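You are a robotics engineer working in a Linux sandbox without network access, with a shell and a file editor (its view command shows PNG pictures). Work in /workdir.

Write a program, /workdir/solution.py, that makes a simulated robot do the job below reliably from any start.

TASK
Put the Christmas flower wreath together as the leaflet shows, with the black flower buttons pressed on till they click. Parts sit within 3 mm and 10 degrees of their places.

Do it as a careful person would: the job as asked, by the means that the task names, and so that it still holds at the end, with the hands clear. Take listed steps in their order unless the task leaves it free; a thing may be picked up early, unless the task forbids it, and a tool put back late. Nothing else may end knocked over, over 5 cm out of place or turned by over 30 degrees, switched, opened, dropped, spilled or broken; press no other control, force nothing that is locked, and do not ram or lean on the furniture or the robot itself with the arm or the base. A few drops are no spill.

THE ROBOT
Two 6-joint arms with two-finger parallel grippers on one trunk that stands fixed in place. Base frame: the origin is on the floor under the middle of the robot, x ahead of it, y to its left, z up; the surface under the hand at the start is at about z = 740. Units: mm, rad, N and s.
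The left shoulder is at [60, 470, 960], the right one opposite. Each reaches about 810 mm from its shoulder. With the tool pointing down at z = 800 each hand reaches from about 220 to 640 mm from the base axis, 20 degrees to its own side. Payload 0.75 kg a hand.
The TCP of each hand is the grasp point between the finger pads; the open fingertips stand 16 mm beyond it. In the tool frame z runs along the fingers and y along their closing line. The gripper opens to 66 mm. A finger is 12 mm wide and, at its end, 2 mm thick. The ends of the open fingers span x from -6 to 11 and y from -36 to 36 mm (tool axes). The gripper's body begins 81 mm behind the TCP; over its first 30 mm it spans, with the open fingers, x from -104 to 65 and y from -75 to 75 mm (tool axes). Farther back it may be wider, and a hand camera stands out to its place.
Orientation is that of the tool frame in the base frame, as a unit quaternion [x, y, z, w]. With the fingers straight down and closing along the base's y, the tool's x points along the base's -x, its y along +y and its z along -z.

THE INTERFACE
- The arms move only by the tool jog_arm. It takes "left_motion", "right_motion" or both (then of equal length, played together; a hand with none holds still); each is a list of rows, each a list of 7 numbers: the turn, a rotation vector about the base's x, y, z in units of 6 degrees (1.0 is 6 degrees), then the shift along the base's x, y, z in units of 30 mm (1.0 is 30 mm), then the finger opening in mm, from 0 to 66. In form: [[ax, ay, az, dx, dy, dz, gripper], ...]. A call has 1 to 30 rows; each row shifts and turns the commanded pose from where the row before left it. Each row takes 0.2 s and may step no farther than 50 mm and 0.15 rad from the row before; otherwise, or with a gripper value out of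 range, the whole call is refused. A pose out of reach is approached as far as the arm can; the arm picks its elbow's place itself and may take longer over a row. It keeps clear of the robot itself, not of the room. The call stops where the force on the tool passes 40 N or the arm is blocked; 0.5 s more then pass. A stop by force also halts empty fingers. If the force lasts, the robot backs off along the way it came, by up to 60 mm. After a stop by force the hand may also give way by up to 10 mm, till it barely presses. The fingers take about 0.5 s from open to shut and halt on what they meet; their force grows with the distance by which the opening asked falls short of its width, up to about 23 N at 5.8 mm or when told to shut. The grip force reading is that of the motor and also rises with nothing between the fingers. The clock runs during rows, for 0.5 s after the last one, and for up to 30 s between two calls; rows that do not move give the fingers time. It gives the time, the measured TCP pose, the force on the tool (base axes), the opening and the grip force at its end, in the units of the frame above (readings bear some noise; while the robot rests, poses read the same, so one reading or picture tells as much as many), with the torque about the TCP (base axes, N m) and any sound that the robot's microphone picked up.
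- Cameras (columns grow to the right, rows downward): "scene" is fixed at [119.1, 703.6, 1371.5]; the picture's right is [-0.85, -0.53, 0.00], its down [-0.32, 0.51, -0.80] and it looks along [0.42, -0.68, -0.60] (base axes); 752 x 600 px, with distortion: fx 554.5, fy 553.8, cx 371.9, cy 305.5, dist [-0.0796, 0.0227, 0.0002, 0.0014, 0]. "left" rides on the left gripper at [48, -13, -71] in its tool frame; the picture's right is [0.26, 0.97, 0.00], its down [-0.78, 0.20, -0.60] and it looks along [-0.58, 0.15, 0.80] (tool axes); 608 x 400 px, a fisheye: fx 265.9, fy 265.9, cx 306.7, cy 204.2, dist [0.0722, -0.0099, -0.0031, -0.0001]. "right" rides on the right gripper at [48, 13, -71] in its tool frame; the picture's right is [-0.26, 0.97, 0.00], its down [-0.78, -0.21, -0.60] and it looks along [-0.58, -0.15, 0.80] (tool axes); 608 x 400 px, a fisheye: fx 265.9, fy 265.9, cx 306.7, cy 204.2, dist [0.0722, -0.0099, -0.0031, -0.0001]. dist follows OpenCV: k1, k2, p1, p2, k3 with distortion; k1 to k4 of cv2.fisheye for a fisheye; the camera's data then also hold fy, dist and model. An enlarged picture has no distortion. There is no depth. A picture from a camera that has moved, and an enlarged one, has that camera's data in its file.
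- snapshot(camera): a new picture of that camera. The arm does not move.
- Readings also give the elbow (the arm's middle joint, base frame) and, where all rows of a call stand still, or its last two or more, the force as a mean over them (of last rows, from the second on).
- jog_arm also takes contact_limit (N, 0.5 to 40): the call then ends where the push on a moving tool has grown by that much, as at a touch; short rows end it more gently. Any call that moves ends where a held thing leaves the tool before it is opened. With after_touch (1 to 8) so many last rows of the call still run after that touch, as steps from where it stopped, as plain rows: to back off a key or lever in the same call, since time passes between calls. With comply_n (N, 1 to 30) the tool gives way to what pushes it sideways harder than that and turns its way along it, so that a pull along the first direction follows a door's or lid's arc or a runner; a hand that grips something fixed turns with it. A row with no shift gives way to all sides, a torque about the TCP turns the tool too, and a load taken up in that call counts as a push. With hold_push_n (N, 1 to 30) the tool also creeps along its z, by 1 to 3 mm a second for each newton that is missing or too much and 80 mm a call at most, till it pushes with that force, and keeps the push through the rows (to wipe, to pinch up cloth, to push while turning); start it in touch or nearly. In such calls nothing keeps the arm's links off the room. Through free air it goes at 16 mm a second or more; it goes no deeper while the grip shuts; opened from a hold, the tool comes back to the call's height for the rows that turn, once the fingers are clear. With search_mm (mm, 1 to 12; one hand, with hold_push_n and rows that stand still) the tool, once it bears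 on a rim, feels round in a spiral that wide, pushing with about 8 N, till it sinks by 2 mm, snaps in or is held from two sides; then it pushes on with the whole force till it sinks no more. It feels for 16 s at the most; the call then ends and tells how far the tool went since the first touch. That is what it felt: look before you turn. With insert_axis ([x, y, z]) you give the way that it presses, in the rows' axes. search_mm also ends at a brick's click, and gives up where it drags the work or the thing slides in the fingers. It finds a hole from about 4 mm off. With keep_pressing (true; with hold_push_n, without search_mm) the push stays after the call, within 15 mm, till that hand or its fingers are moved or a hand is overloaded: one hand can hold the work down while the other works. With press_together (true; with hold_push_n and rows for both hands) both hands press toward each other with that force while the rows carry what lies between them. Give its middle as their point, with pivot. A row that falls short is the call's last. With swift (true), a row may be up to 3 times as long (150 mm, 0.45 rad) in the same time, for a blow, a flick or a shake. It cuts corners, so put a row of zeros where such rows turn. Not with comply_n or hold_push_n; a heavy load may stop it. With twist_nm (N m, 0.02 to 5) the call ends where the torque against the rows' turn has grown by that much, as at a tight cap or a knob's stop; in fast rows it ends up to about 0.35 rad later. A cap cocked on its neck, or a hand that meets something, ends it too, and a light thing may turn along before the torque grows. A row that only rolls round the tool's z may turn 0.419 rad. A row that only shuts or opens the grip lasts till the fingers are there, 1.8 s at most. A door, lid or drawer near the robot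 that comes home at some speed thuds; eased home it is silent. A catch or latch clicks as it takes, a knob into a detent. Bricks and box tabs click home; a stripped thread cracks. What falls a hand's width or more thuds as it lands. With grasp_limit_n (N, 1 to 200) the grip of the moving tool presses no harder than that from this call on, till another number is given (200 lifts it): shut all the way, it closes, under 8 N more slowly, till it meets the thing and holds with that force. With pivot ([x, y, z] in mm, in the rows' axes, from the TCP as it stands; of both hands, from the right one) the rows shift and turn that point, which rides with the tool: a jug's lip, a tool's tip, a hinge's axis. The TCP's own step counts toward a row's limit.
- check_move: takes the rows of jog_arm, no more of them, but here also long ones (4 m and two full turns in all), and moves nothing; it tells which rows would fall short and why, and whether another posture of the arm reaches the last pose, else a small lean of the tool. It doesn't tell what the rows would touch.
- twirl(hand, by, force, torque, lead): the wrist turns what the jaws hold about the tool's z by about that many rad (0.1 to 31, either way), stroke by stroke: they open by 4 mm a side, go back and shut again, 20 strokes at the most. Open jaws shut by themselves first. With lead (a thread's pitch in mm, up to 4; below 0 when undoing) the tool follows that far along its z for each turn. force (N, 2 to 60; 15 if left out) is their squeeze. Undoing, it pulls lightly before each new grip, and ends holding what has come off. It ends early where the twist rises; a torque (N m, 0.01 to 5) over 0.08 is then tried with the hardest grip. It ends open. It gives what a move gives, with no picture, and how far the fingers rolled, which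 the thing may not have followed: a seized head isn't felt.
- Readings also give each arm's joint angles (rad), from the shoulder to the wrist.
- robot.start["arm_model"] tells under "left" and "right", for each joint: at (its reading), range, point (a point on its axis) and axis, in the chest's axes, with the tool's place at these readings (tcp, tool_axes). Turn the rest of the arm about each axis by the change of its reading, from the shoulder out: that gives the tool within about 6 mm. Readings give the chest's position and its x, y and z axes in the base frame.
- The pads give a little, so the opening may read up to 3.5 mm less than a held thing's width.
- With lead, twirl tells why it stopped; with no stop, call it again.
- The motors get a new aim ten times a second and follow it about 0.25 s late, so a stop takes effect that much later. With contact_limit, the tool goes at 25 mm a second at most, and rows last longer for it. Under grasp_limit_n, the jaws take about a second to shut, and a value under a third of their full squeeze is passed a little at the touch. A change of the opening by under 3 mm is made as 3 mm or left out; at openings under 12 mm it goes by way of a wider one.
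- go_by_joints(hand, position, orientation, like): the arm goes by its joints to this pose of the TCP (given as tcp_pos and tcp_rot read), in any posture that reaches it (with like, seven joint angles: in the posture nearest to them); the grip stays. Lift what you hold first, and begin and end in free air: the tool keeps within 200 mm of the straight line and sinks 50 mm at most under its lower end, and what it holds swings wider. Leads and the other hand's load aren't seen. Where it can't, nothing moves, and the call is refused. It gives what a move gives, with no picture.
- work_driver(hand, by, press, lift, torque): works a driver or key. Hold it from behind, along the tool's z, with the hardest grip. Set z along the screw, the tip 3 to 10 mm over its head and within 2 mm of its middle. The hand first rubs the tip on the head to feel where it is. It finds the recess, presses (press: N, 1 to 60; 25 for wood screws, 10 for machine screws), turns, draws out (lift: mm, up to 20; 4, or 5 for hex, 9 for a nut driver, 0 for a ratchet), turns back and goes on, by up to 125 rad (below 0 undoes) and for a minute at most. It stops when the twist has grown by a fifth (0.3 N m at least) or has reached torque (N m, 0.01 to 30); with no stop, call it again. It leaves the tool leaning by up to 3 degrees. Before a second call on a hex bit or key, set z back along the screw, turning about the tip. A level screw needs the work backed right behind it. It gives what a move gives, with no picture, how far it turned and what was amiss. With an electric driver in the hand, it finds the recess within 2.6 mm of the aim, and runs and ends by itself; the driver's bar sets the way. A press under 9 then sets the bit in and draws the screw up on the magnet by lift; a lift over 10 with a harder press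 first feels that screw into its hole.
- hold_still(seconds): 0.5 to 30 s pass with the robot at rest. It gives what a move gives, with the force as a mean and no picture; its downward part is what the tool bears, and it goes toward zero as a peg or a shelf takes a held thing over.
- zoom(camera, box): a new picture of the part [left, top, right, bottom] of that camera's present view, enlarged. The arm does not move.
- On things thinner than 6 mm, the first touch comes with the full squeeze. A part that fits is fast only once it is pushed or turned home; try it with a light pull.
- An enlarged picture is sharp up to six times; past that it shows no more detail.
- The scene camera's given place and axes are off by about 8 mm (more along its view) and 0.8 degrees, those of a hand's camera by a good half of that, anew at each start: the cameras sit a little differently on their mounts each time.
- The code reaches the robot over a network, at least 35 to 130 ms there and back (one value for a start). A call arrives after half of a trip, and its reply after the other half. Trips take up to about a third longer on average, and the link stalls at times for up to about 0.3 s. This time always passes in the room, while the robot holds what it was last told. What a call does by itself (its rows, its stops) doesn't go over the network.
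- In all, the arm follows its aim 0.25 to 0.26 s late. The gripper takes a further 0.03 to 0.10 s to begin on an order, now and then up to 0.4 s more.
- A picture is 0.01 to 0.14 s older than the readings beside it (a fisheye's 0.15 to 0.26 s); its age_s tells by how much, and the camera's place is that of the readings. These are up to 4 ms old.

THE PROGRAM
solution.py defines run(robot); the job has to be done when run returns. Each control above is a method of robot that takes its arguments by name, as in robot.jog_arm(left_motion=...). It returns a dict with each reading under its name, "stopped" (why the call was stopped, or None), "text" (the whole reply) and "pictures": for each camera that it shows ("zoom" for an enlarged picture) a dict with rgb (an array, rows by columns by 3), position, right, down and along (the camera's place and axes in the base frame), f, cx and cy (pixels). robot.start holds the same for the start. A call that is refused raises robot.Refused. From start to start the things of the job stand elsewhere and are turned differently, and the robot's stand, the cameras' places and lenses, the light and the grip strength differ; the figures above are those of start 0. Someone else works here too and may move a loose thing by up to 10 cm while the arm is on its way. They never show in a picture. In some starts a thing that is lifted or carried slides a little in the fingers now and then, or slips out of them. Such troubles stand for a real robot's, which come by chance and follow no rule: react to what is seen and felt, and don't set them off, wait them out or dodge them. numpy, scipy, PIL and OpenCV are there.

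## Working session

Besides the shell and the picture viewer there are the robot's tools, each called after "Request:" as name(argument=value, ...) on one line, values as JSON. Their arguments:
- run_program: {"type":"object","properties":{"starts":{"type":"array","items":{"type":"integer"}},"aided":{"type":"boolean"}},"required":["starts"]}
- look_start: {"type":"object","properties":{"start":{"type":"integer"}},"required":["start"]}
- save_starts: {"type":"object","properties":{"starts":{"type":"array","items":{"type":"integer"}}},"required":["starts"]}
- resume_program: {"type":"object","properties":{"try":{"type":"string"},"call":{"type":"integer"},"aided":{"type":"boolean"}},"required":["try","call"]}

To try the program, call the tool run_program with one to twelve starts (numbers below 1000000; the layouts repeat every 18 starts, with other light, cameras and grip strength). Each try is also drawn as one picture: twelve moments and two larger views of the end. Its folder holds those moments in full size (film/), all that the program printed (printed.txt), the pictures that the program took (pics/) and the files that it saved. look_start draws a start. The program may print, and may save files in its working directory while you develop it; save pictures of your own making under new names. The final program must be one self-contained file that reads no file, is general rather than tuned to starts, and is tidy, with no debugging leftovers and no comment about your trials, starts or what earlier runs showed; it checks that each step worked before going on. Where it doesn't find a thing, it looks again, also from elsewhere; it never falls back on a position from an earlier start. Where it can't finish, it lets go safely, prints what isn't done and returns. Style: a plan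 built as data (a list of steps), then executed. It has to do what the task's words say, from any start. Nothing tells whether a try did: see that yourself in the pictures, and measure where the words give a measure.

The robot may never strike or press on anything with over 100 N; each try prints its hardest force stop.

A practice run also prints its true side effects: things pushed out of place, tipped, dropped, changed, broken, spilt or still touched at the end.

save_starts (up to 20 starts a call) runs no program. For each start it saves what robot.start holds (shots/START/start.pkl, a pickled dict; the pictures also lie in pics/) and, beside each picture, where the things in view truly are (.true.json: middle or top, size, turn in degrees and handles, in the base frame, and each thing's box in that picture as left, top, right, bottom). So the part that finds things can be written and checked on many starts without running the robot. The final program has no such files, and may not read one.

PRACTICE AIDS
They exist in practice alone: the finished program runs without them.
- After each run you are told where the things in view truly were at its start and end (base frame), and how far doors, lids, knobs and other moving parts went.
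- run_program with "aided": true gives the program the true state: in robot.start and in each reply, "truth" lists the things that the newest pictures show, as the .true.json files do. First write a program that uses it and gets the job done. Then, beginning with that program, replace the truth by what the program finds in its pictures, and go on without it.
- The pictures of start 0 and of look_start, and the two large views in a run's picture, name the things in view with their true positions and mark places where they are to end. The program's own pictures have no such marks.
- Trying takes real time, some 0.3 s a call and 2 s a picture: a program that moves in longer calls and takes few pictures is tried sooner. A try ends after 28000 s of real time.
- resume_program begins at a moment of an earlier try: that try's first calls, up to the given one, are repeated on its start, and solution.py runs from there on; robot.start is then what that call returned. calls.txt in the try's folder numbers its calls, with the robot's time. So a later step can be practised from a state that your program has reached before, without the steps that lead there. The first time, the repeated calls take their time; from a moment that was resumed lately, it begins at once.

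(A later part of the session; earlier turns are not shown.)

```bash
cd /workdir && cat src/40_find* src/50_arm*
```

```text
# ---------------------------------------------------------------- finding things

def outline_cue(view, model, points, yaws, blur):
    """For each point of a level grid: how well a flat model fits there, and at which yaw."""
    image, seen = view.from_above(points)
    step = points[0, 1, 0] - points[0, 0, 0]
    image = cv2.GaussianBlur(image, (0, 0), 0.8)
    slope = (cv2.Sobel(image, -1, 1, 0) + 1j * cv2.Sobel(image, -1, 0, 1)) / 8
    field = (slope ** 2).sum(2) / ((abs(slope) ** 2).sum(2) + 5 ** 2) * ndimage.binary_erosion(seen, iterations=2)
    field = [cv2.GaussianBlur(np.float32(part), (0, 0), blur) for part in (field.real, field.imag)]
    rows = model(UP * 350)
    rows = rows[rows[:, 12] > 0]
    half = int(norm(rows[:, :2], axis=1).max() / step) + 2
    scores = []
    for yaw in yaws:
        place = (rows[:, 0] + 1j * rows[:, 1]) * np.exp(1j * yaw) / step + half * (1 + 1j)
        template = np.zeros((2 * half + 1,) * 2, complex)
        np.add.at(template, (np.round(place.imag).astype(int), np.round(place.real).astype(int)),
                  ((rows[:, 6] + 1j * rows[:, 7]) * np.exp(1j * yaw)) ** 2 / len(rows))
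        scores.append(sum(cv2.filter2D(f, -1, np.float32(t), borderType=cv2.BORDER_CONSTANT)
                          for f, t in zip(field, (template.real, template.imag))))
    return np.max(scores, 0), np.asarray(yaws)[np.argmax(scores, 0)]


def flat_cue(kind, view, points, face=1):
    yaws = np.arange(0, 2 * pi / kind.symmetry - 0.01, radians(7.5))
    return outline_cue(view, lambda eye: kind.edges(face * eye), points + UP * (kind.height - 2), yaws, 0.8)


def dark_cue(kind, view, points):
    """Dark spots of a button's size on a light ground."""
    image, seen = view.from_above(points + UP * 7)
    light, step = image.max(2) * seen + 200.0 * ~seen, points[0, 1, 0] - points[0, 0, 0]
    spot = cv2.GaussianBlur(light, (0, 0), 3.5 / step)
    size = int(15 / step) * 2 + 1
    ground = cv2.morphologyEx(spot, cv2.MORPH_CLOSE, cv2.getStructuringElement(cv2.MORPH_ELLIPSE, (size, size)))
    return (1 - spot / (ground + 10)) * 0.6 - 0.1, np.zeros_like(light)


def redness(colour):
    return (colour[..., 0] - colour[..., 1]) / (colour[..., 0] + colour[..., 1] + 10)


def red_cue(kind, view, points):
    """Places where an upright post would be red from foot to top."""
    layers = [view.from_above(points + UP * z) for z in np.linspace(12, CANDLE_TOP, 6)]
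    red = np.mean([np.clip(redness(image) * 10 - 1.7, 0, 1) * seen for image, seen in layers], 0)
    score = cv2.GaussianBlur(red, (0, 0), 6 / (points[0, 1, 0] - points[0, 0, 0]))
    return score - 0.2, np.zeros_like(score)


def peaks(score, spacing, least, count):
    top = np.argwhere((score == ndimage.maximum_filter(score, int(spacing))) & (score > least))
    return sorted(map(tuple, top), key=lambda at: -score[at])[:count]


def petal_colour(view, T):
    spots = repeated(5, [(21.5, 2, 0, 0), (19, 5, 0, 0), (18.5, 3, 0, 0)])
    red, green, blue = view.colour(apply(T, np.c_[spots[:, :2], np.full(len(spots), 8)]))
    if green > red and blue > red:
        return "teal"
    warmth = (green - blue) / (red - blue + 1e-6)
    note('colour',red,green,blue,warmth)  #DEV
    return "pink" if warmth < 0.1 else "orange" if warmth < 0.54 else "yellow"


@dataclass(frozen=True, eq=False)
class Kind:
    name: str
    edges: Callable
    cue: Callable
    least: float            # quality of fit that tells it from other things
    symmetry: int           # 0: round
    discs: tuple            # its shape from above: x and radius of each disc
    height: float
    rests: tuple            # heights of its underside where it may lie, the usual one first
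    grips: tuple            # upright poses of the hand on it
    width: float            # between the fingers
    slants: tuple = (0,)    # degrees by which the hand may lean back to reach it
    bore: float = 0         # radius of a hole that the camera can look through
    hover: float = 40       # how far above it the fingertips wait for a close look
    aside: float = 0        # how far beside the first hand a second one can hold it
    tips: tuple = ()        # pitches of the hand, in degrees, to take it lying and to leave it standing

    @property
    def radius(self):
        return max(x + r for x, r in self.discs)

    def posts(self, T):
        levels = [self.height] if T[2, 2] > 0.95 else np.linspace(0, self.height, 8)
        return [(*p[:2], r + 0.5, p[2] + r * norm(T[:2, 2]))
                for x, r in self.discs for p in apply(T, [(x, 0, z) for z in levels])]

    def middle(self, T):
        return apply(T, UP * self.height / 2)

    def bodies(self):
        if self.bore:
            hoop = lathe([(self.bore, 0), (self.bore, self.height), (self.radius, 2), (self.radius, 7)])
            return [np.roll(hoop.reshape(4, -1, 3), k, 1)[:, :4].reshape(-1, 3) for k in range(0, 48, 3)]
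        return [lathe([(r, 0), (r, self.height)]) + (x, 0, 0) for x, r in self.discs]

    def tilted(self, T, turn):
        """A pose turned about the part's middle."""
        return pose(*self.middle(T)) @ frame(rot(turn) @ T[:3, :3], 0) @ pose(z=-self.height / 2)

    def turned_over(self, T):
        return T @ frame(np.diag([1, -1, -1]), UP * self.height)

    def settled(self, T, within=0.1):
        """A pose set right where the part nearly stands, lies or stands on its head."""
        tilt = norm(lean(T)) + 1e-9
        error = wrap(tilt, pi / 2)
        return self.tilted(T, -lean(T) * error / tilt) if abs(error) < within else T

    def turns(self):
        count = self.symmetry or 24
        return [pose(yaw=2 * pi * k / count) for k in range(count)]


LEAF = Kind("leaf pair", leaf_edges, flat_cue, 0.38, 2, ((-24, 14.5), (0, 11), (24, 14.5)), 8, (STAND, TABLE + 2),
            (pose(z=2),), 21, aside=20)
FLOWER = Kind("flower", flower_edges, flat_cue, 0.38, 5, ((0, 25),), 8, (STAND, TABLE + 2),
              (pose(1.85, 0, 2, pi / 2), pose(1.85, 0, 2, -pi / 2)), 46.3, (0, 10))
BUTTON = Kind("button", button_edges, dark_cue, 0.4, 0, ((0, 8.5),), 15, (BOARD - 2,),
              (pose(z=4.2),), 16, tips=((-33, 30), (30, -35), (-22, 33), (22, -40)))
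COLLAR = Kind("collar", collar_edges, flat_cue, 0.35, 6, ((0, 29.5),), 10, (STAND, TABLE + 2),
              (pose(z=2),), 49, (0, 15), bore=15)
CANDLE = Kind("candle", candle_edges, red_cue, 0.36, 0, ((0, 10.5),), 93, (BOARD,),
              (pose(z=48),), 21, (22, 32), hover=22, tips=((-42, 48), (33, -57)))


@dataclass(eq=False)
class Part:
    kind: Kind
    T: np.ndarray
    colour: str = None
    side: str = None        # the arm whose camera gave its pose

    @property
    def face_down(self):
        return self.kind.symmetry > 0 and self.T[2, 2] < 0


def is_black(view, T):
    """Tells a button from a cup's hollow, a shadow or a print: it is grey, on a lighter ground."""
    body = view.colour(apply(T, lathe([(5, 7)])))
    ground = view.colour(apply(T, lathe([(15, 7)])))
    return np.ptp(body) < 10 + 0.15 * body.max() and body.max() < 0.5 * ground.max()


def is_bare(view, kind, T):
    """Whether a part shows the colour of bare wood within its edges."""
    rows = kind.edges(apply(inv(T), view.T[:3, 3]))
    red, green, blue = view.colour(apply(T, rows[:, :3] - 2 * rows[:, 6:9]))
    return red > green > blue


def find_parts(view, kind, centre, half, z, count, askew=False):
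    """The parts of a kind that a view shows around a place; askew: also flat ones that lie tilted."""
    step = max(0.8, 1.1 * norm(np.r_[centre[:2], z] - view.T[:3, 3]) / 266)
    points = grid(centre, half + kind.radius, z, step)
    cues, tilt = [kind.cue(kind, view, points)], 0.02
    if askew and kind.symmetry:
        cues, tilt = cues + [flat_cue(kind, view, points, -1)], 0.15
    model, slack, least = (button_outline, 1.3, 0.5) if kind is BUTTON else (kind.edges, 0.5, kind.least)
    slacks, prior = (3 * step, 2 * step, step, step, slack), (8, 8, 8, tilt, tilt, 0.2)
    parts = []
    for guess in (pose(*points[at], yaws[at]) for score, yaws in cues for at in peaks(score, 20 / step, 0.13, count)):
        found = fit(model, guess, view, slacks, prior)
        if kind.symmetry and found.quality < 0.65:
            back = fit(model, kind.turned_over(guess), view, slacks, prior)
            if back.quality > max(0.5, 1.25 * found.quality) and is_bare(view, kind, back.T):
                found = back
        if found.quality > least and found.support > 25 and (kind is not BUTTON or is_black(view, found.T)):
            coloured = kind is FLOWER and found.T[2, 2] > 0
            parts.append(Part(kind, found.T, petal_colour(view, found.T) if coloured else None))
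            note('found',kind.name,parts[-1].colour,ps(found.T),found.quality)  #DEV
    return parts


def fallen_candles(view, centre, half):
    """The candles that a view shows lying around a place."""
    points = grid(centre, half + 50, BOARD + CANDLE_RADIUS, 1.5)
    image, seen = view.from_above(points)
    labels, count = ndimage.label(ndimage.binary_opening(seen & (redness(image) > 0.22), iterations=3))
    parts = []
    for patch in (points[labels == k + 1] for k in range(count)):
        if not 350 < len(patch) < 1300:
            continue
        axis = np.linalg.svd(patch - patch.mean(0), full_matrices=False)[2][0]
        guesses = [pose(*patch.mean(0), np.arctan2(axis[1], axis[0]) + turn, pi / 2) @ pose(z=-37) for turn in (0, pi)]
        found = best(refit(CANDLE, T, view, 10, True, 0.15) for T in guesses)
        note('fallen',len(patch),ps(found.T),found.quality)  #DEV
        if found.quality > 0.5 and found.support > 40:
            parts.append(Part(CANDLE, found.T))
    return parts


def refit(kind, guess, view, doubt, whole=False, tilt=0.03):
    """Fits a part near a guess whose place is known to about doubt mm."""
    model = whole_candle_edges if whole and kind is CANDLE else kind.edges
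    slacks = tuple(s for s in (4, 2.5, 1.5) if s < doubt) + FINE + (SHARP if view.fisheye is None else ())
    return fit(model, guess, view, slacks, (doubt,) * 3 + (tilt, tilt, 0.12))


def refit_or(kind, guess, others, view, doubt, whole=False):
    """Fits a part near a guess or, where that fits poorly, near the best of some others."""
    found = refit(kind, guess, view, doubt, whole)
    if found.quality > 0.6:
        return found
    other = best(refit(kind, T, view, 5, whole, 0.1) for T in others)
    note('slid?',found.quality,other.quality)  #DEV
    return other if other.quality > found.quality + 0.08 else found


def button_pose(view, middle):
    """Fits a button in an enlarged view, whether it stands, lies or stands on its head."""
    sight = (middle - view.T[:3, 3]) / (middle[2] - view.T[2, 3])
    places = [middle + sight * (z - middle[2]) for z in TABLE + np.arange(2, 27, 6)]
    ways = [(0, 0), (0, pi)] + [(yaw, pi / 2) for yaw in np.arange(12) * pi / 6]
    prior = 3, 3, 4, 0.025, 0.025, 0.3
    rough = [fit(button_edges, pose(*place, *way) @ pose(z=-7.5), view, slacks, prior)
             for place in places for way in ways for slacks in ((1.6, 1, 0.6, 0.4), (3, 2, 1.2, 0.7, 0.4))]
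    fits = [fit(button_edges, f.T, view, (0.6, 0.4, 0.3) + SHARP, prior)
            for f in sorted(rough, key=lambda f: -f.quality)[:12]]
    note('ways',np.array([[f.quality,f.T[2,2]] for f in fits]).T.ravel())  #DEV
    return best(fits)


class Wreath:
    """The ring's pose, with x towards the bow, and the steps whose parts sit on it."""

    def __init__(self):
        self.T, self.done = None, []

    def posts(self, T=np.eye(4)):
        posts = [(*apply(T, np.r_[xy, 0])[:2], radius, T[2, 3] + top)
                 for places, radius, top in ((CUPS, 14, CUP_HEIGHT), (PEGS, 4, PEG_HEIGHT)) for xy in places]
        return posts + [post for step in self.done for post in step.kind.posts(T @ step.seat)]

    def bodies(self):
        return [lathe([(RING_OUTER + 1, -14), (RING_OUTER + 1, 0)]), BOW] + [
            lathe([(r, 0), (r, top)]) + (x, y, 0) for x, y, r, top in self.posts()]

    def marks(self, eye):
        """The edges that tell how the ring is turned."""
        rows = [behind(np.vstack([cup_edges(eye)] + [peg_edges(peg, eye) for peg in PEGS]), eye, self.posts()[8:])]
        candles = [post for post in self.posts() if post[3] > 50]
        for seat in (step.seat[:3, 3] for step in self.done if step.kind is BUTTON):
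            rows.append(behind(button_outline(eye - seat)[::2] + np.r_[seat, np.zeros(10)], eye, candles))
        return np.vstack(rows)

    def edges(self, eye):
        return np.r_[behind(band_edges(eye), eye, self.posts()), self.marks(eye)]

    def agreement(self, view, T, slack):
        m = match(view, self.marks, T, slack)
        return (m[:, 7] * m[:, 8] * np.exp(-m[:, 3] ** 2)).sum(), m[:, 8].sum()

    def turned_to_fit(self, view, T, degrees):
        turn = max(radians(degrees), key=lambda a: self.agreement(view, T @ pose(yaw=a), 1.2)[0])
        return fit(self.edges, T @ pose(yaw=turn), view, FINE, (3, 3, 3, 0.02, 0.02, 0.03))

    def is_sound(self, view, found, excused=0):
        agreed, expected = self.agreement(view, found.T, 0.5)
        note('ring',ps(found.T),'q',found.quality,round(found.support),'marks',round(agreed),round(expected),found.doubt*np.array([1,1,1,97,97,97]))  #DEV
        return found.quality > 0.45 and found.support > 50 and agreed > 0.25 * expected - excused

    def track(self, view, doubt):
        """Fits the ring near its last pose, known to about doubt mm; None where it is not there."""
        if doubt < 2:
            found = fit(self.edges, self.T, view, FINE, (doubt, doubt, doubt, 0.01, 0.01, doubt / 100))
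            return found if self.is_sound(view, found, 8) else self.track(view, 6)
        band = fit(band_edges, self.T, view, (8, 5, 3, 2, 1.2, 0.8), (doubt,) * 3 + (0.03, 0.03, 1e-3))
        found = self.turned_to_fit(view, band.T, np.arange(-12, 12.1, 0.75))
        return found if self.is_sound(view, found, -3) else None

    def search(self, view, centre, half):
        """Seeks the ring around a place; its turn is found only to within quarter turns."""
        points = grid(centre, half + RING_OUTER, RING_TOP, 3.0)
        score, _ = outline_cue(view, band_edges, points, [0.0], 1.5)
        bands = [fit(band_edges, pose(*points[at]), view, (10, 7, 5, 3, 2, 1.2, 0.8),
                     (20, 20, 15, 0.08, 0.08, 1e-3)) for at in peaks(score, 12, 0.02, 3)]
        if not bands:
            return None
        near = 0 if self.T is None else np.degrees(heading(self.T))
        found = self.turned_to_fit(view, max(bands, key=lambda f: f.support).T, near + np.arange(-45, 45))
        return found if self.is_sound(view, found) else None


def bow_turn(view, T):
    """The turn that takes the x axis of a ring's pose to its bow; None where that is not seen."""
    spots = np.array([(r, y, -4.0) for r in (130, 135, 140) for y in (-22, -15, 15, 22)])
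    red = np.nan_to_num([redness(view.colour(apply(T @ pose(yaw=k * pi / 2), spots))) for k in range(4)])
< truncated lines 297-358 >
...            # the wrist's middle in the hand's frame
FINE_REACH, FULL_REACH, ARM_LENGTH = 576.0, 588.0, 606.0    # from the shoulder to the wrist
FARTHEST = 720.0                                            # from the shoulder to a part, with a leaning hand
ROLL_LIMIT = radians(157)
OPEN, SHUT = 66.0, 0.0
RUN_UP = np.array([0, 0, 28, 0.03, 0.010, 0])               # outward, sideways, up, and the turns about these
MOST_MISS = np.array([6, 6, 6, 0.04, 0.04, 0.04])


class Level:
    """Learns, over the postures of an arm, how far the hand's read tilt and height are off."""

    def __init__(self):
        self.postures, self.errors, self.noise = np.zeros((0, 12)), np.zeros((0, 3)), np.zeros(0)
        self.weights = self.errors

    @staticmethod
    def posture(T):
        return np.r_[T[:3, 3] / 250, T[:3, :2].ravel() / 3, T[:3, 2] / 0.7]

    def likeness(self, postures):
        distance = ((postures[:, None] - self.postures) ** 2).sum(2)
        return 0.06 ** 2 + 0.015 ** 2 * np.exp(-distance / 2) + 0.004 ** 2 * np.exp(-distance * 8)

    def learn(self, T, error, noise):
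        self.postures = np.r_[self.postures[-199:], [self.posture(T)]]
        self.errors, self.noise = np.r_[self.errors[-199:], [error]], np.r_[self.noise[-199:], noise]
        self.weights = np.linalg.solve(self.likeness(self.postures) + np.diag(self.noise ** 2), self.errors)

    def error(self, T):
        return self.likeness(self.posture(T)[None])[0] @ self.weights


class Arm:
    """One arm with its camera. Poses are those of the hand's frame, with the level set right."""

    JOINTS = [0, 1, 3, 4, 5, 6]

    def __init__(self, robot, side):
        self.robot, self.side = robot, side
        start = robot.start
        model = start["arm_model"][side]
        chest = frame(np.transpose(start["chest axes"]), start["chest position"])
        axes = np.array(model["axis"])[self.JOINTS] @ chest[:3, :3].T
        self.axes = axes / norm(axes, axis=1)[:, None]
        self.pivots = apply(chest, np.array(model["point"])[self.JOINTS])
        self.zero = np.array(model["at"])[self.JOINTS]
        tool = frame(Rotation.from_matrix(np.transpose(model["tool_axes"])).as_matrix(), model["tcp"])
        self.home = chest @ tool @ TIPS
        self.shoulder = np.r_[self.pivots[0, :2], self.pivots[1, 2]]
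        self.rest = pose(300, self.shoulder[1], 985)
        self.level, self.twist, self.sounds = Level(), 0.0, []
        self.take(start)
        self.aim = self.reading
        self.sides, self.miss = np.zeros(6), np.zeros(6)
        self.opening = OPEN
        self.lens = self.mount = None

    def take(self, reply):
        self.reply = reply
        turn = Rotation.from_quat(reply[self.side + "_tcp_rot"]).as_matrix()
        self.reading = frame(turn, reply[self.side + "_tcp_pos"]) @ TIPS
        self.joints = self.solve(self.reading, np.array(reply[self.side + "_joint angles"])[self.JOINTS])
        self.gap = reply[self.side + "_finger_gap"]
        self.sounds += re.findall("snap|click|pop", str(reply.get("heard")))
        if reply.get("heard"): note('HEARD',reply["heard"])  #DEV

    # Kinematics

    def forward(self, joints):
        """The hand's pose and its change with each joint."""
        T, axes, pivots = np.eye(4), [], []
        for axis, pivot, angle in zip(self.axes, self.pivots, joints - self.zero):
            axes.append(T[:3, :3] @ axis)
            pivots.append(apply(T, pivot))
            R = rot(axis * angle)
            T = T @ frame(R, pivot - R @ pivot)
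        T = T @ self.home
        return T, np.c_[np.cross(axes, T[:3, 3] - pivots), axes].T

    def solve(self, goal, joints):
        for _ in range(30):
            T, J = self.forward(joints)
            step = np.linalg.lstsq(J, offset(goal, T), rcond=1e-7)[0]
            joints = joints + step / max(1, abs(step).max() / 0.3)
            if abs(step).max() < 1e-4:
                break
        return joints

    def bearing(self, place):
        return np.arctan2(place[..., 1] - self.shoulder[1], place[..., 0] - self.shoulder[0])

    def roll(self, T):
        return wrap(heading(T) - self.bearing(T[:3, 3]))

    def stretch(self, T):
        return norm(apply(self.as_read(T), WRIST) - self.shoulder)

    def wrist(self, T):
        """How far the hand is bent down from the line of the forearm, how far in all, and its roll."""
        x, y, z = wrist = apply(T, WRIST) - self.shoulder
        slope = np.arctan2(z, np.hypot(x, y)) - np.arccos(min(norm(wrist) / ARM_LENGTH, 1))
        R = inv(pose(yaw=np.arctan2(y, x), pitch=-slope - pi / 2)) @ T
        bend = np.arccos(np.clip(R[2, 2], -1, 1))
        return bend * np.cos(np.arctan2(R[1, 2], R[0, 2])), bend, np.arctan2(R[2, 1], -R[2, 0])

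    def winding(self, T):
        return max(abs(self.wrist(T)[2]), abs(self.roll(T)))

    def reaches(self, T, limit=FULL_REACH):
        down, bend, _ = self.wrist(T)
        return 230 < self.stretch(T) < limit and down > 0.25 and bend < 2.1 and self.winding(T) < ROLL_LIMIT

    def correction(self, reading):
        tilt_x, tilt_y, height = self.level.error(reading)
        tilt = rot(UP * self.bearing(reading[:3, 3])) @ (tilt_x, tilt_y, 0)
        return np.r_[UP * height, rotvec(rot(UP * self.twist) @ rot(tilt))]

    def as_read(self, T):
        return moved(T, -self.correction(moved(T, -self.correction(T))))

    @property
    def pose(self):
        return moved(self.reading, self.correction(self.reading))

    # Moving

    def sweep(self, start, goal, pace):
        """Poses from start to goal, in steps of pace mm, swinging about the shoulder."""
        def polar(T):
            return np.r_[norm(T[:2, 3] - self.shoulder[:2]), self.bearing(T[:3, 3]), T[2, 3],
                         self.roll(T), lean(T)]
        a, b = polar(start), polar(goal)
        turn = norm(np.r_[b[1] - a[1] + b[3] - a[3], b[4:] - a[4:]])
        count = int(max(norm(goal[:3, 3] - start[:3, 3]) / pace, turn / min(0.12, pace / 100))) + 1
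        return [frame(rot(p[4:]) @ rot(UP * (p[1] + p[3])), np.r_[self.shoulder[:2] + p[0] * unit(p[1]), p[2]])
                for p in np.linspace(a, b, count + 1)[1:]]

    def lead(self, joints):
        """How far each joint's aim has to lie beyond the joint, against its sag and friction."""
        sag = np.array([-1, max(-15.5 - 24 * joints[1], -29), -6, 0, 0, 0])
        friction = np.array([2.8, 14.7 + 9.5 * joints[1], 6.5, 2.7, 3.3, 3])
        return (sag + self.sides * friction) / 1000

    def jog(self, aims, rest=0, **options):
        """Sends aims, then rest still rows. Tells whether they all ran."""
        rows = []
        for aim in aims:
            step = offset(aim @ inv(TIPS), self.aim @ inv(TIPS))
            parts = int(max(norm(step[:3]) / 48, norm(step[3:]) / 0.145)) + 1
            rows += [np.r_[step[3:] / radians(6), step[:3] / 30] / parts] * parts
            self.aim = aim
        rows = [[*map(float, row), float(self.opening)] for row in rows + [np.zeros(6)] * rest]
        for first in range(0, len(rows), 30):
            self.take(self.robot.jog_arm(**{self.side + "_motion": rows[first:first + 30]}, **options))
            if self.reply["stopped"] or any("out of reach" in key for key in self.reply):
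                self.lose_aim()
                return False
        return True

    def lose_aim(self):
        self.sides = np.zeros(6)
        self.aim = self.forward(self.joints + self.lead(self.joints))[0]

    def renew_aim(self):
        """In free air: sends the aim as an absolute pose, since rows and stops let it drift."""
        tool = self.aim @ inv(TIPS)
        try:
            self.take(self.robot.go_by_joints(
                hand=self.side, position=tool[:3, 3].tolist(), like=list(self.reply[self.side + "_joint angles"]),
                orientation=Rotation.from_matrix(tool[:3, :3]).as_quat().tolist()))
        except self.robot.Refused:
            return
        if self.reply["stopped"]:
            self.lose_aim()

    def trace(self, readings):
        """Drives the hand through read poses, one a row, leading each joint the way it turns."""
        aims, last = [], self.joints
        for T in readings:
            joints = self.solve(T, last)
            self.sides = np.where(abs(joints - last) > 3e-4, np.sign(joints - last), self.sides)
            aims.append(self.forward(joints + self.lead(joints))[0])
            last = joints
        return self.jog(aims, rest=1)

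    def move(self, *goals, pace=25):
        stops = [self.reading, *map(self.as_read, goals)]
        return self.trace([T for a, b in zip(stops, stops[1:]) for T in self.sweep(a, b, pace)])

    def land(self, goal, tolerance, point=(0, 0, 0)):
        """Comes straight down on a pose until a point of the hand is within the tolerance.

        The joints stick and jump on small corrections, so each try is a new, eased descent in
        which the hand also rights itself and all joints keep sliding.
        """
        at = pose(*point)
        wanted = self.as_read(goal) @ at
        radial = np.kron(np.eye(2), rot(UP * self.bearing(wanted[:3, 3])))
        for attempt in range(5):
            aim = moved(wanted, -radial @ self.miss)
            descent = [moved(aim, radial @ RUN_UP * k) @ inv(at) for k in (1, 1, 0.72, 0.46, 0.25, 0.1, 0.02, 0)]
            free = self.trace(self.sweep(self.reading, descent[0], 20) + descent[1:])
            error = offset(self.reading @ at, wanted)
            note('land',(radial.T@error)*[1,1,1,1e3,1e3,1e3],self.miss*[1,1,1,1e3,1e3,1e3])  #DEV
            if not free or (attempt and error[2] > 5.5):
                raise Trouble("the hand was stopped on its way down")
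            self.miss += 0.4 * radial.T @ np.clip(error, -MOST_MISS, MOST_MISS)
            self.miss = np.clip(self.miss, -MOST_MISS, MOST_MISS)
            if norm(error[:2]) < tolerance and abs(error[2]) < 0.5 + tolerance and norm(error[3:]) < 0.025:
                return

    def sink(self, depth, first, step):
        """Goes on straight down, in steps, until it has gone that deep or the hand stays behind."""
        aim, top = self.aim, self.reading[2, 3]
        for sunk in np.linspace(min(first, depth), depth, max(int((depth - first) / step) + 2, 1)):
            free = self.jog([raised(aim, -z) for z in np.linspace(aim[2, 3] - self.aim[2, 3], sunk, 4)[1:]], rest=1)
            note('sink',sunk,self.reading[2,3]-top+sunk)  #DEV
            if not free or self.reading[2, 3] > top - sunk + 4:
                return

    def push(self, depth):
        """Lowers the aim, which presses on what the hand bears on. Gives the force read upward."""
        self.jog([raised(self.aim, -depth)], rest=1)
        return self.reply[self.side + "_wrist_force"][2]

    def grip(self, opening):
        self.opening = opening
        self.jog([], rest=3)

    # Looking

    def look(self, at=None, radius=None):
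        """A new picture: the whole view, or that around a point enlarged."""
        if at is None:
            picture = self.robot.snapshot(camera=self.side)["pictures"][self.side]
        else:
            self.lens.T = self.pose @ self.mount
            half = np.clip(self.lens.f * radius / norm(at - self.lens.T[:3, 3]), 35, 170)
            size = np.array(self.lens.mask.shape[::-1])
            middle = np.clip(self.lens.project(np.asarray(at)), half, size - half)
            box = np.r_[middle - half, middle + half].tolist()
            picture = self.robot.zoom(camera=self.side, box=box)["pictures"]["zoom"]
        return View(picture, self.pose @ self.mount).without(finger_bodies(self.gap), self.pose)

    def calibrate(self):
        """Finds where the camera sits on the hand, from the open fingers in its picture."""
        self.grip(OPEN)
        picture = self.robot.snapshot(camera=self.side)["pictures"][self.side]
        axes = Rotation.from_matrix(np.c_[picture["right"], picture["down"], picture["along"]])
        self.lens = View(picture, inv(self.reading) @ frame(axes.as_matrix(), picture["position"]))
        found = best(fit(lambda eye: finger_edges(self.gap, eye), pose(x, y), self.lens, (4, 3, 2) + FINE,
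                         (8, 8, 8, 0.008, 0.008, 0.008)) for x in (-6, 0, 6) for y in (-4, 4))
        self.mount = inv(found.T) @ self.lens.T
        return found.quality

    def learn_level(self, found, height, view):
        """Learns from a thing that lies level at a known height; gives its pose anew."""
        before, tilt = self.pose, -lean(found.T)
        level = moved(before, np.r_[0, 0, 0, tilt]) @ inv(before) @ found.T
        error = self.level.error(self.reading) + np.r_[
            (rot(-UP * (self.bearing(before[:3, 3]) + self.twist)) @ tilt)[:2], height - level[2, 3]]
        self.level.learn(self.reading, error, 0.002 + max(found.doubt[3:5]))
        change = self.pose @ inv(before)
        view.T = change @ view.T
        return change @ found.T

    def learn_twist(self, sightings):
        """Learns how far the read heading is off, from (hand, ring) places of a ring at rest."""
        hands, rings = (np.array(sightings) @ (1, 1j)).T
        arms, scatter = rings - hands - np.mean(rings - hands), rings - rings.mean()
        twist = -(scatter * arms.conj()).imag.sum() / ((abs(arms) ** 2).sum() + 50 ** 2)
        note('twist',np.degrees(self.twist),np.degrees(twist),abs(scatter + 1j * twist * arms))  #DEV
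        if abs(scatter + 1j * twist * arms).max() < 8:
            self.twist += twist

    def vantage(self, place, distance):
        """A hand pose from which the camera looks at a place as steeply as the arm allows."""
        yaw = self.bearing(place)
        for slant in radians(np.arange(0, 60, 5)):
            T = pose(yaw=yaw, pitch=radians(17) - slant)
            eye = place + distance * np.r_[-np.sin(slant) * unit(yaw), np.cos(slant)]
            T[:3, 3] = eye - T[:3, :3] @ (-43.5, 0, 87)
            if self.stretch(T) < FINE_REACH:
                return T
        return self.vantage(place - np.r_[40 * unit(yaw), 0], distance)


def hand_points(opening):
    """Points on the fingers, the camera and the underside of the gripper's body."""
    fingers = [finger_point(opening, side, far, outer, height) for side in (1, -1) for far in (0, 1)
               for outer in (0, 1) for height in (0, 6, 14, 25, 40, 55, 70)]
    knuckles = [(-23, side * (opening / 2 + y), 58) for side in (1, -1) for y in (7, 17, 28)]
    camera = [(x, y, 74) for x in (-66, -50, -34) for y in range(-32, 33, 16)]
    body = [(x, y, 95) for x in range(-60, 109, 21) for y in range(-75, 76, 25)]
    return np.vstack([fingers, knuckles, camera, body])


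def clearance(points, posts):
    """The least distance from points to upright cylinders (x, y, radius, top)."""
    posts = np.reshape(posts, (-1, 4))
    beside = norm(points[:, None, :2] - posts[:, :2], axis=2) - posts[:, 2]
    return np.maximum(beside, points[:, 2:] - posts[:, 3]).min(initial=100)
```

```bash
cd /workdir && cat src/60_slide* && sed -n 1,400p src/70_job*
```

```text
# ---------------------------------------------------------------- planning slides of the ring

BAND_GRIPS = [pose(yaw=radians(at + peg)) @ pose(RING_MIDDLE, 0, -9, side * pi / 2)
              for peg in range(0, 360, 90) for at in (25, 65) for side in (1, -1)]
BOW_CORNERS = np.array([(146, -29), (146, 0), (146, 29), (130, -29), (130, 29)]) @ (1, 1j)


def flat(T):
    return complex(T[0, 3], T[1, 3])


class Floor:
    """A map of the bare table around a place. Places on it are complex numbers."""

    STEP, HALF = 2.0, 360

    def __init__(self, centre):
        self.points = grid(centre, self.HALF, TABLE + 2, self.STEP)
        self.places = self.points[..., :2] @ (1, 1j)
        self.seen, self.edges = np.zeros(self.places.shape, bool), np.zeros(self.places.shape, bool)
        self.distance = None

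    def add(self, view):
        seen, edges = clutter(view, self.points)
        self.seen |= seen
        self.edges |= edges

    def trust(self, place, radius):
        self.seen |= abs(self.places - place) < radius

    def blind_spot(self, radius):
        """The middle of the widest unseen patch within a radius; None if there are only thin gaps."""
        width = ndimage.distance_transform_edt(~self.seen) * self.STEP
        width[abs(self.places - self.places.mean()) > radius] = 0
        return self.points.reshape(-1, 3)[width.argmax(), :2] if width.max() > 12 else None

    def close(self):
        """Ends the survey: what was not seen counts as taken, unless it is a thin gap."""
        labels, _ = ndimage.label(self.edges, np.ones((3, 3)))
        solid = self.edges & (np.bincount(labels.ravel()) > 10)[labels]
        unseen = ndimage.binary_opening(~self.seen, iterations=9, border_value=1)
        self.distance = ndimage.distance_transform_edt(np.pad(~(solid | unseen), 1))[1:-1, 1:-1] * self.STEP

    def room(self, places):
        index = (places - self.places[0, 0]) / self.STEP
        return self.distance[tuple(np.clip(np.round(part).astype(int), 0, len(self.places) - 1)
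                                   for part in (index.imag, index.real))]

    def room_for_ring(self, centres, yaws):
        bow = centres[..., None] + np.exp(1j * yaws)[..., None] * BOW_CORNERS
        return np.minimum(self.room(centres) - RING_OUTER, self.room(bow).min(-1))


def plan_slide(floor, wreath, arms, seats, reach):
    """The best next straight slide of the ring to bring seats within reach of the first arm.

    Gives the arm, its grip on the band and the ring's new pose as seen from the old one,
    or None where no slide helps.
    """
    centre, yaw = flat(wreath.T), heading(wreath.T)
    ticks, turns = np.arange(-27, 28) * 8.0, np.arange(-12, 12) * pi / 12
    x, y, turn = np.meshgrid(ticks, ticks, turns, indexing="ij")
    shift, here = x + 1j * y, (27, 27, 12)
    room = floor.room_for_ring(centre + shift, yaw + turn)
    margin = min(7, room[here] - 1)
    free, toll = room >= margin, 0.5 + 0.06 * np.maximum(16 - room, 0)

    places = (centre + shift)[..., None] + np.exp(1j * (yaw + turn))[..., None] * [flat(s) for s in seats]
    beyond = abs(places - complex(*arms[0].shoulder[:2])) - reach
    count = (beyond < 0).sum(-1)
    worth = 16 * count + np.clip(-beyond, 0, 25).sum(-1) / 10 + 0.15 * np.minimum(room, 25)
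    cost = np.where(free & (count > 0), -worth, np.inf)
    for _ in range(70):
        nearby = np.min([np.roll(cost, way, axis) for axis in range(3) for way in (1, -1)], 0)
        cost = np.where(free, np.minimum(cost, nearby + toll), np.inf)

    better = (cost < cost[here]) & (abs(turn) < radians(125))
    if count[here]:
        better &= (cost < -worth[here] - 8) & ((count > count[here]) | (cost < cost[here] - 2.5))
    effort = cost + 0.02 * abs(shift) + 0.8 * abs(turn) - 2 * (cost == -worth)
    shift, turn, effort = shift[better], turn[better], effort[better]
    along = np.linspace(0, 1, 13)
    centres, yaws = centre + shift[:, None] * along, yaw + turn[:, None] * along
    room = floor.room_for_ring(centres, yaws)
    effort = np.where(room.min(1) >= margin - 1, effort + 0.2 * np.maximum(16 - room[:, -1], 0), np.inf)

    choice, least = None, np.inf
    for arm, grip in ((arm, grip) for arm in arms for grip in BAND_GRIPS):
        if not len(effort) or clearance(apply(grip, hand_points(OPEN)), wreath.posts()) < 1:
            continue
        outward = np.exp(1j * yaws) * flat(grip)
        hand = centres + outward - complex(*arm.shoulder[:2])
        roll = wrap(yaws + heading(grip) - np.angle(hand))
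        finger = floor.room(centres + outward * (1 + 37 / RING_MIDDLE))[:, [0, -1]]
        possible = ((abs(hand) < FULL_REACH - 12) & (abs(roll) < ROLL_LIMIT - 0.1)).all(1) & (finger > 4).all(1)
        total = np.where(possible, effort + 4 * (arm is not arms[0]) + abs(hand).max(1) / 60, np.inf)
        k = total.argmin()
        if total[k] < least:
            local = shift[k] * np.exp(-1j * yaw)
            choice, least = (arm, grip, (local.real, local.imag, turn[k])), total[k]
    note('plan',cost[here],count[here],margin,len(effort),least,choice and choice[0].side,np.array(choice[2] if choice else 0))  #DEV
    return choice


# ---------------------------------------------------------------- the job

@dataclass(frozen=True, eq=False)
class Step:
    kind: Kind
    seat: np.ndarray        # the part's pose on the ring
    entry: float            # height of the peg or cup that it goes over
    colour: str = None


def on_pegs(kind, height, turn=0.0, colours=(None,) * 4):
    return [Step(kind, pose(yaw=k * pi / 2) @ pose(RING_MIDDLE, 0, height, turn), PEG_HEIGHT, colour)
            for k, colour in enumerate(colours)]


def on_cups(kind, height):
    return [Step(kind, pose(yaw=(k + 0.5) * pi / 2) @ pose(RING_MIDDLE, 0, height), CUP_HEIGHT) for k in range(4)]


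# The leaflet's stages in their order; pegs count anticlockwise from the bow.
PLAN = [
    on_pegs(LEAF, 0, radians(50)),
    on_pegs(FLOWER, 8, colours=("pink", "orange", "teal", "yellow")),
    on_pegs(BUTTON, 16),
    on_cups(COLLAR, 0),
    on_cups(CANDLE, 0),
]
SIDE = {LEAF: "left", FLOWER: "left", BUTTON: "left", COLLAR: "right", CANDLE: "right"}
LOOKOUTS = {
    "left": [(430, 380), (570, 300), (540, 120), (340, 200), (520, 560), (330, 540), (680, 200), (680, 450), (400, 0)],
    "right": [(400, -270), (520, -230), (470, -480), (340, -120), (560, -50), (320, -420), (660, -300), (400, 0)],
}
RING_LOOKOUTS = [(460, 20), (350, 100), (540, 100), (520, -100), (350, -80)]
PITCH_RANGE = radians([-42, 33])    # of a hand close above the table
MEETING = (380, 0, 1100)            # where one hand passes a part to the other
PATIENCE = 10                       # rounds of work that may pass without a part going on


class Bench:
    """Both arms, the wreath and the loose parts as last seen."""

    def __init__(self, robot):
        self.robot = robot
        self.arms = {side: Arm(robot, side) for side in ("left", "right")}
        self.arm = None
        self.wreath, self.parts = Wreath(), []
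        self.held = None        # the part in the hand, with its pose in the hand's frame
        self.leaflets = {}      # as each arm sees it
        self.rubble = []        # low things around the part that is being picked
        self.setbacks = []      # hand poses at which a pick went wrong
        self.stray = None       # where a part has last been dropped or set down
        self.redone = []        # steps whose parts were found out of place afterwards

    # Getting about

    def obstacles(self, but=None):
        posts = [post for part in self.parts if part is not but for post in part.kind.posts(part.T)]
        if self.arm in self.leaflets:
            posts += self.leaflets[self.arm].posts()
        return posts + ([] if self.wreath.T is None else self.wreath.posts(self.wreath.T))

    def travel(self, goal):
        """Goes to a pose by way of the lowest height that clears everything."""
        arm, start = self.arm, self.arm.pose
        points = hand_points(arm.opening)
        if self.held:
            points = np.vstack([points] + [apply(self.held.T, body[::5]) for body in self.held.kind.bodies()])
        posts = [post for post in self.obstacles() if post[3] > TABLE + 60]
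        hang = -min(apply(T, points)[:, 2].min() - T[2, 3] for T in (start, goal))
        for height in TABLE + hang + np.array([55, 80, 100, 125, 160]):
            a, b = (raised(T, max(height - T[2, 3], 0)) for T in (start, goal))
            if min(clearance(apply(T, points), posts) for T in arm.sweep(a, b, 20)) > 18:
                break
        if not arm.move(a, b, goal):
            raise Trouble("the arm was stopped on its way")
        arm.renew_aim()

    def park(self):
        self.travel(self.arm.rest)

    def use(self, arm):
        if arm is not self.arm:
            self.park()
            self.arm = arm
            self.find_ring()

    def view_of(self, place, distance=340):
        """A picture of a place, from farther off where the hand needs the room."""
        for extra in range(0, 101, 20):
            goal = self.arm.vantage(np.r_[place[:2], TABLE], distance + extra)
            if clearance(apply(goal, hand_points(OPEN)), self.obstacles()) > 25:
                break
        self.travel(goal)
        return self.past_held(self.arm.look())

    def past_held(self, view):
        return view.without(self.held.kind.bodies(), self.arm.pose @ self.held.T) if self.held else view

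    def prepare(self):
        for arm in self.arms.values():
            self.arm = arm
            for y in (arm.shoulder[1], 0.6 * arm.shoulder[1], 0.3 * arm.shoulder[1]):
                self.travel(pose(330, y, 985))
                if arm.calibrate() > 0.7:
                    break
            else:
                raise Trouble(f"the {arm.side} camera does not show the fingers")
            self.park()
        self.find_ring()
        for side in ("right", "left"):
            self.use(self.arms[side])
            self.leaflets[self.arm] = Leaflet([self.view_of(self.wreath.T[:2, 3] + (90, y)) for y in (-60, 60)])
            self.restock()

    # The ring

    def note_ring(self, found, view):
        self.wreath.T = self.arm.learn_level(found, RING_TOP, view)

    def find_ring(self):
        """Finds the ring from high up; the first time, also its bow."""
        known = self.wreath.T is not None
        places = [self.wreath.T[:2, 3], *RING_LOOKOUTS] if known else RING_LOOKOUTS
        for place in places:
            view = self.view_of(place)
            found = self.wreath.search(view, place, 200)
            if not found:
                continue
            turn = bow_turn(view, found.T)
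            if known or turn is not None:
                found.T = found.T @ (np.eye(4) if turn is None else turn)
                self.note_ring(found, view)
                return view
        raise Trouble("the ring is not to be seen")

    def see_ring(self, view, doubt):
        """Follows the ring in a close view; tells how far it lay from where it was expected."""
        before = self.wreath.T
        found = self.wreath.track(view, doubt)
        if not found:
            return np.inf
        self.note_ring(found, view)
        return apart(before, self.wreath.T)

    def sight_ring(self, places):
        """Looks at places around the ring. Yields each view that shows it, with the hand's and the ring's pose."""
        for place in places:
            view = self.view_of(place, 360)
            found = self.wreath.search(view, self.wreath.T[:2, 3], 120)
            if found:
                self.note_ring(found, view)
                yield view, self.arm.pose, self.wreath.T

    def survey_floor(self):
        """Maps the bare table around the ring from several sides."""
        arm, wreath = self.arm, self.wreath
        centre = wreath.T[:2, 3]
        sides = (130, 2 * pi / 3), (200, 0.3), (130, -2 * pi / 3), (60, pi)
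        sights = list(self.sight_ring(centre - r * unit(arm.bearing(centre) + angle) for r, angle in sides))
        if len(sights) < 2:
            raise Trouble("the table around the ring is not to be seen")
        before = arm.pose
        arm.learn_twist([(hand[:2, 3], ring[:2, 3]) for _, hand, ring in sights])
        wreath.T = arm.pose @ inv(before) @ wreath.T
        level = pose(*wreath.T[:2, 3], RING_TOP, heading(wreath.T))
        floor = Floor(level[:2, 3])
        floor.trust(flat(level), RING_OUTER + 22)
        floor.trust(flat(level @ pose(130)), 50)
        for extra in range(3, -1, -1):
            for view, _, ring in sights:
                view.T = level @ inv(ring) @ view.T
                floor.add(view.without(wreath.bodies(), level))
            spot = floor.blind_spot(230)
            if spot is None or not extra:
                break
            note('blind',spot)  #DEV
            sights = self.sight_ring([spot])
        floor.close()
        dev_floor(floor,level)  #DEV
        return floor

    def slide_ring(self, grip, slide):
        """Takes the band between the fingers and slides the ring over the table."""
        arm, wreath = self.arm, self.wreath
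        arm.opening = OPEN
        self.travel(raised(wreath.T @ grip, 55))
        if self.see_ring(arm.look(), 8) > 20 or not arm.reaches(wreath.T @ grip):
            raise Trouble("the ring has been moved")
        arm.land(wreath.T @ grip, 2)
        arm.grip(SHUT)
        note('band gap',arm.gap)  #DEV
        if abs(arm.gap - (RING_OUTER - RING_INNER - 1.5)) > 3.5:
            raise Trouble("the fingers missed the ring")
        start, (x, y, turn) = upright(wreath.T), slide
        pieces = int(max(np.hypot(x, y) / 70, abs(turn) / radians(25))) + 1
        lag = np.zeros(6)
        for piece in range(pieces + 1):
            hold = inv(upright(wreath.T)) @ arm.pose
            marks = [start @ pose(k * x, k * y, 0.5, k * turn)
                     for k in np.minimum((piece + np.array([0.33, 0.67, 1])) / pieces, 1)]
            path = [moved(mark @ hold, lag) for mark in marks]
            if not all(map(arm.reaches, path)) or abs(wrap(heading(hold) - heading(grip))) > radians(18):
                break
            arm.move(*path, pace=12)
            wreath.T = arm.pose @ inv(hold)
            note('slid',ps(wreath.T),ps(marks[-1])[[0,1,5]],arm.gap)  #DEV
            found = wreath.track(arm.look(), 8)
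            if not found:
                break
            wreath.T = found.T
            lag[:2] = np.clip(lag[:2] + 0.7 * offset(marks[-1], wreath.T)[:2], -6, 6)
            if piece == pieces - 1 and apart(marks[-1], wreath.T) < 3:
                break
        self.let_go(OPEN, 55)
        if self.see_ring(arm.look(), 8) == np.inf:
            self.find_ring()

    def distance_to(self, step):
        return norm((self.wreath.T @ step.seat)[:2, 3] - self.arm.shoulder[:2])

    def slants_for(self, step):
        """The slants of the hand with which the arm reaches a seat."""
        return [slant for slant in step.kind.slants if self.distance_to(step) < seat_reach(slant) + 12]

    def bring_ring(self, steps):
        """Slides and turns the ring until the arm reaches as many of the seats as it can."""
        arm, floor = self.arm, self.survey_floor()
        arms = sorted(self.arms.values(), key=lambda other: other is not arm)
        for _ in range(6):
            plan = plan_slide(floor, self.wreath, arms, [s.seat for s in steps], seat_reach(steps[0].kind.slants[0]))
            if plan is None:
                break
            mover, grip, slide = plan
            self.use(mover)
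            self.slide_ring(grip, slide)
            self.use(arm)

    def next_seat(self, steps):
        """The step to do next, with its seat brought within reach.

        A candle keeps the hand from the band beside it, so all cups are brought near beforehand
        where that can be done, and the farthest is filled first.
        """
        kind = steps[0].kind

        def handy():
            return [step for step in steps if kind.slants[0] in self.slants_for(step)]

        if len(handy()) < (len(steps) if kind is CANDLE else 1):
            self.bring_ring(steps)
        steps = [step for step in steps if self.slants_for(step)]
        if not steps:
            raise Trouble("the ring cannot be brought within reach")
        return (max if kind is CANDLE else min)(steps, key=self.distance_to)

    # Loose parts

    def sight_parts(self, view, kind, place, half, z, askew):
        """The loose parts of a kind around a place; askew: also such as have fallen."""
        count = 30 if kind is BUTTON else 8
        parts = find_parts(view, kind, place, half, z, count, askew)
        if askew and kind is CANDLE:
            for T in [part.T for part in parts] + [self.wreath.T @ s.seat for s in self.wreath.done if s.kind is kind]:
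                view = view.without(kind.bodies(), T)
            parts += fallen_candles(view.without([BOW], self.wreath.T), place, half)
        return [part for part in parts if not self.is_on_wreath(part, view)]

    def take_stock(self, place, kinds, distance=340, askew=False):
        arm, leaflet = self.arm, self.leaflets[self.arm]
        view = self.view_of(place, distance).without(leaflet.bodies(), leaflet.T)
        for kind in kinds:
            for part in self.sight_parts(view, kind, place, 260, kind.rests[0], askew):
                if norm(part.T[:2, 3] - arm.shoulder[:2]) < FARTHEST:
                    part.side = arm.side
                    if any(step.colour == part.colour for step in self.wreath.done):
                        part.colour = None
                    self.parts = [p for p in self.parts if p.kind is not kind or apart(p.T, part.T) > 22] + [part]

    def restock(self):
        """Looks anew at the parts on this arm's side."""
        side = self.arm.side
        kinds = {step.kind for stage in PLAN for step in stage if step not in self.wreath.done}
        self.parts = [part for part in self.parts if part.side != side]
        for place in LOOKOUTS[side][:2]:
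            self.take_stock(place, [kind for kind in SIDE if kind in kinds and SIDE[kind] == side])

    def is_on_wreath(self, part, view):
        """Whether what was seen is a mounted part, or a cup that looks like a button."""
        kind, eye = part.kind, view.T[:3, 3]
        steps = self.wreath.done + on_cups(CANDLE, 0) if kind is BUTTON else [
            step for step in self.wreath.done if step.kind is kind]
        sight = (kind.middle(part.T) - eye) / norm(kind.middle(part.T) - eye)
        return any(norm(np.cross(kind.middle(self.wreath.T @ step.seat) - eye, sight)) < 20 for step in steps)

    def loose(self, steps):
        return [p for p in self.parts if any(p.kind is s.kind and p.colour in (None, s.colour) for s in steps)]

    def source(self, steps):
        """The loose part to take next for one of the steps; the arms look about where none is known."""
        kind = steps[0].kind
        for side in sorted(LOOKOUTS, key=lambda side: side != SIDE[kind]):
            for place in LOOKOUTS[side]:
                if not self.loose(steps):
                    self.use(self.arms[side])
                    self.take_stock(place, [kind], askew=True)
        if not self.loose(steps):
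            raise Trouble(f"no loose {kind.name} is to be seen")

        def rank(part):
            near = self.arms[part.side].shoulder[:2] if self.stray is None else self.stray
            return sum(apart(part.T, T) < 35 for T in self.setbacks), norm(part.T[:2, 3] - near)
        return min(self.loose(steps), key=rank)

    def strain(self, T, points, posts, taking):
        """How awkward a hand pose is: infinite where it is out of reach or collides."""
        arm, now = self.arm, self.arm.pose
        if not arm.reaches(T, FULL_REACH - 4):
            return np.inf
        room = clearance(apply(T, points), posts[norm(posts[:, :2] - T[:2, 3], axis=1) < 220])
        turning = abs(arm.roll(T)) + 6 * norm(lean(T)) + 2 * norm(offset(T, now)[3:]) * (apart(T, now) < 60)
        stretching = max(0, arm.stretch(T) - 545) / 12 + 8 * max(0, 0.6 - arm.wrist(T)[0])
        tried = taking * sum(apart(T, other) < 35 and norm(offset(T, other)[3:]) < 0.3 for other in self.setbacks)
        return np.inf if room < -1 else 2 * max(0, 6 - room) + turning + stretching + 4 * tried

    def best_pose(self, poses, opening, but=None):
        """Of several hand poses the least awkward one, with its strain; but: the part to be taken."""
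        points, posts = hand_points(opening), np.array(self.obstacles(but) + (self.rubble if but else []))
        strains = [self.strain(T, points, posts, bool(but)) for T in poses]
        return poses[np.argmin(strains)], min(strains)

    def best_grip(self, part, slants):
        """A hand pose on a part, the pitch to set it down with if it has to be laid anew, and the strain."""
        for rank, (grips, pitch) in enumerate(grip_choices(part, slants)):
            hand, strain = self.best_pose(grips, opening_for(part.kind), part)
            if strain < np.inf:
                return hand, pitch, strain + 5 * rank
        return None, None, 1000

    def choose_grip(self, part, slants):
        hand, pitch, strain = self.best_grip(part, slants)
        note('pose cost',strain,pitch)  #DEV
        if hand is None:
            raise Trouble(f"the {part.kind.name} is out of reach")
        return hand, pitch

    def close_view(self, kind, T):
        return self.arm.look(kind.middle(T), 20) if kind is BUTTON else self.arm.look()

    def see_part(self, part):
        """Finds a part anew near its last place, and what lies around it."""
        arm, kind, view = self.arm, part.kind, self.arm.look()
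        place = kind.middle(part.T)
        for askew, z in product((False, True), (place[2] - kind.height / 2, *kind.rests)):
            near = self.sight_parts(view, kind, place, 25, z, askew)
            if near:
                break
        else:
            raise Trouble(f"the {kind.name} is not where it was")
        nearest = min(near, key=lambda other: norm(kind.middle(other.T)[:2] - place[:2]))
        T, part.colour = nearest.T, nearest.colour
        if kind is BUTTON:
            found = button_pose(self.close_view(kind, T), kind.middle(T))
        else:
            leaning = [kind.tilted(T, np.r_[0.22 * u, 0]) for u in unit(np.arange(6) * pi / 3)]
            found = refit_or(kind, T, leaning, view, 6, whole=T[2, 2] < 0.7)
        note('see',ps(found.T),found.quality,found.doubt)  #DEV
        if found.quality < kind.least:
            raise Trouble(f"what looked like a {kind.name} is none")
        on_stand = kind is not BUTTON and abs(found.T[2, 3] - kind.rests[0]) < 6 and norm(lean(found.T)) < 0.06
        if on_stand and kind.symmetry:
            found.T = arm.learn_level(found, STAND, view)
        part.T = kind.settled(found.T)
        if not on_stand:
            points = grid(kind.middle(part.T), kind.width / 2 + 28, kind.middle(part.T)[2] - 4, 0.8)
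            edges = clutter(view.without([body * (1.1, 1.1, 1) for body in kind.bodies()], part.T), points)[1]
            self.rubble = [(x, y, 0, z + 5) for x, y, z in points[edges][::5]]

    def see_held(self, view, whole=True):
        """Measures how the held part sits in the hand, where it may have slid or turned."""
        arm, held, kind = self.arm, self.held, self.held.kind
        if kind is BUTTON:
            view = self.close_view(BUTTON, arm.pose @ held.T)
        slid = [arm.pose @ pose(x, 0, z, pitch=pitch) @ held.T
                for x, z in ((0, 0), (0, -6), (5, -3), (-5, -3)) for pitch in (0, -0.25, 0.25)]
        found = refit_or(kind, arm.pose @ held.T, slid, view, 2, whole)
        note('held',ps(inv(arm.pose)@found.T),found.quality,'gap',arm.gap)  #DEV
        if found.quality < kind.least or arm.gap < 5:
            raise Trouble(f"the {kind.name} is not in the hand")
        held.T = inv(arm.pose) @ found.T

    def pick(self, part, step):
        """Picks a part up for a step. Gives the pitch to set it down with, if it has to be laid anew."""
        arm, kind, slants = self.arm, part.kind, self.slants_for(step)
        arm.opening, self.rubble = OPEN, []
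        hand, pitch = self.choose_grip(part, slants)

        def hover():
            rise = kind.middle(part.T)[2] + kind.height / 2 + kind.hover - hand[2, 3]
            back = hand @ pose(z=rise / hand[2, 2])
```

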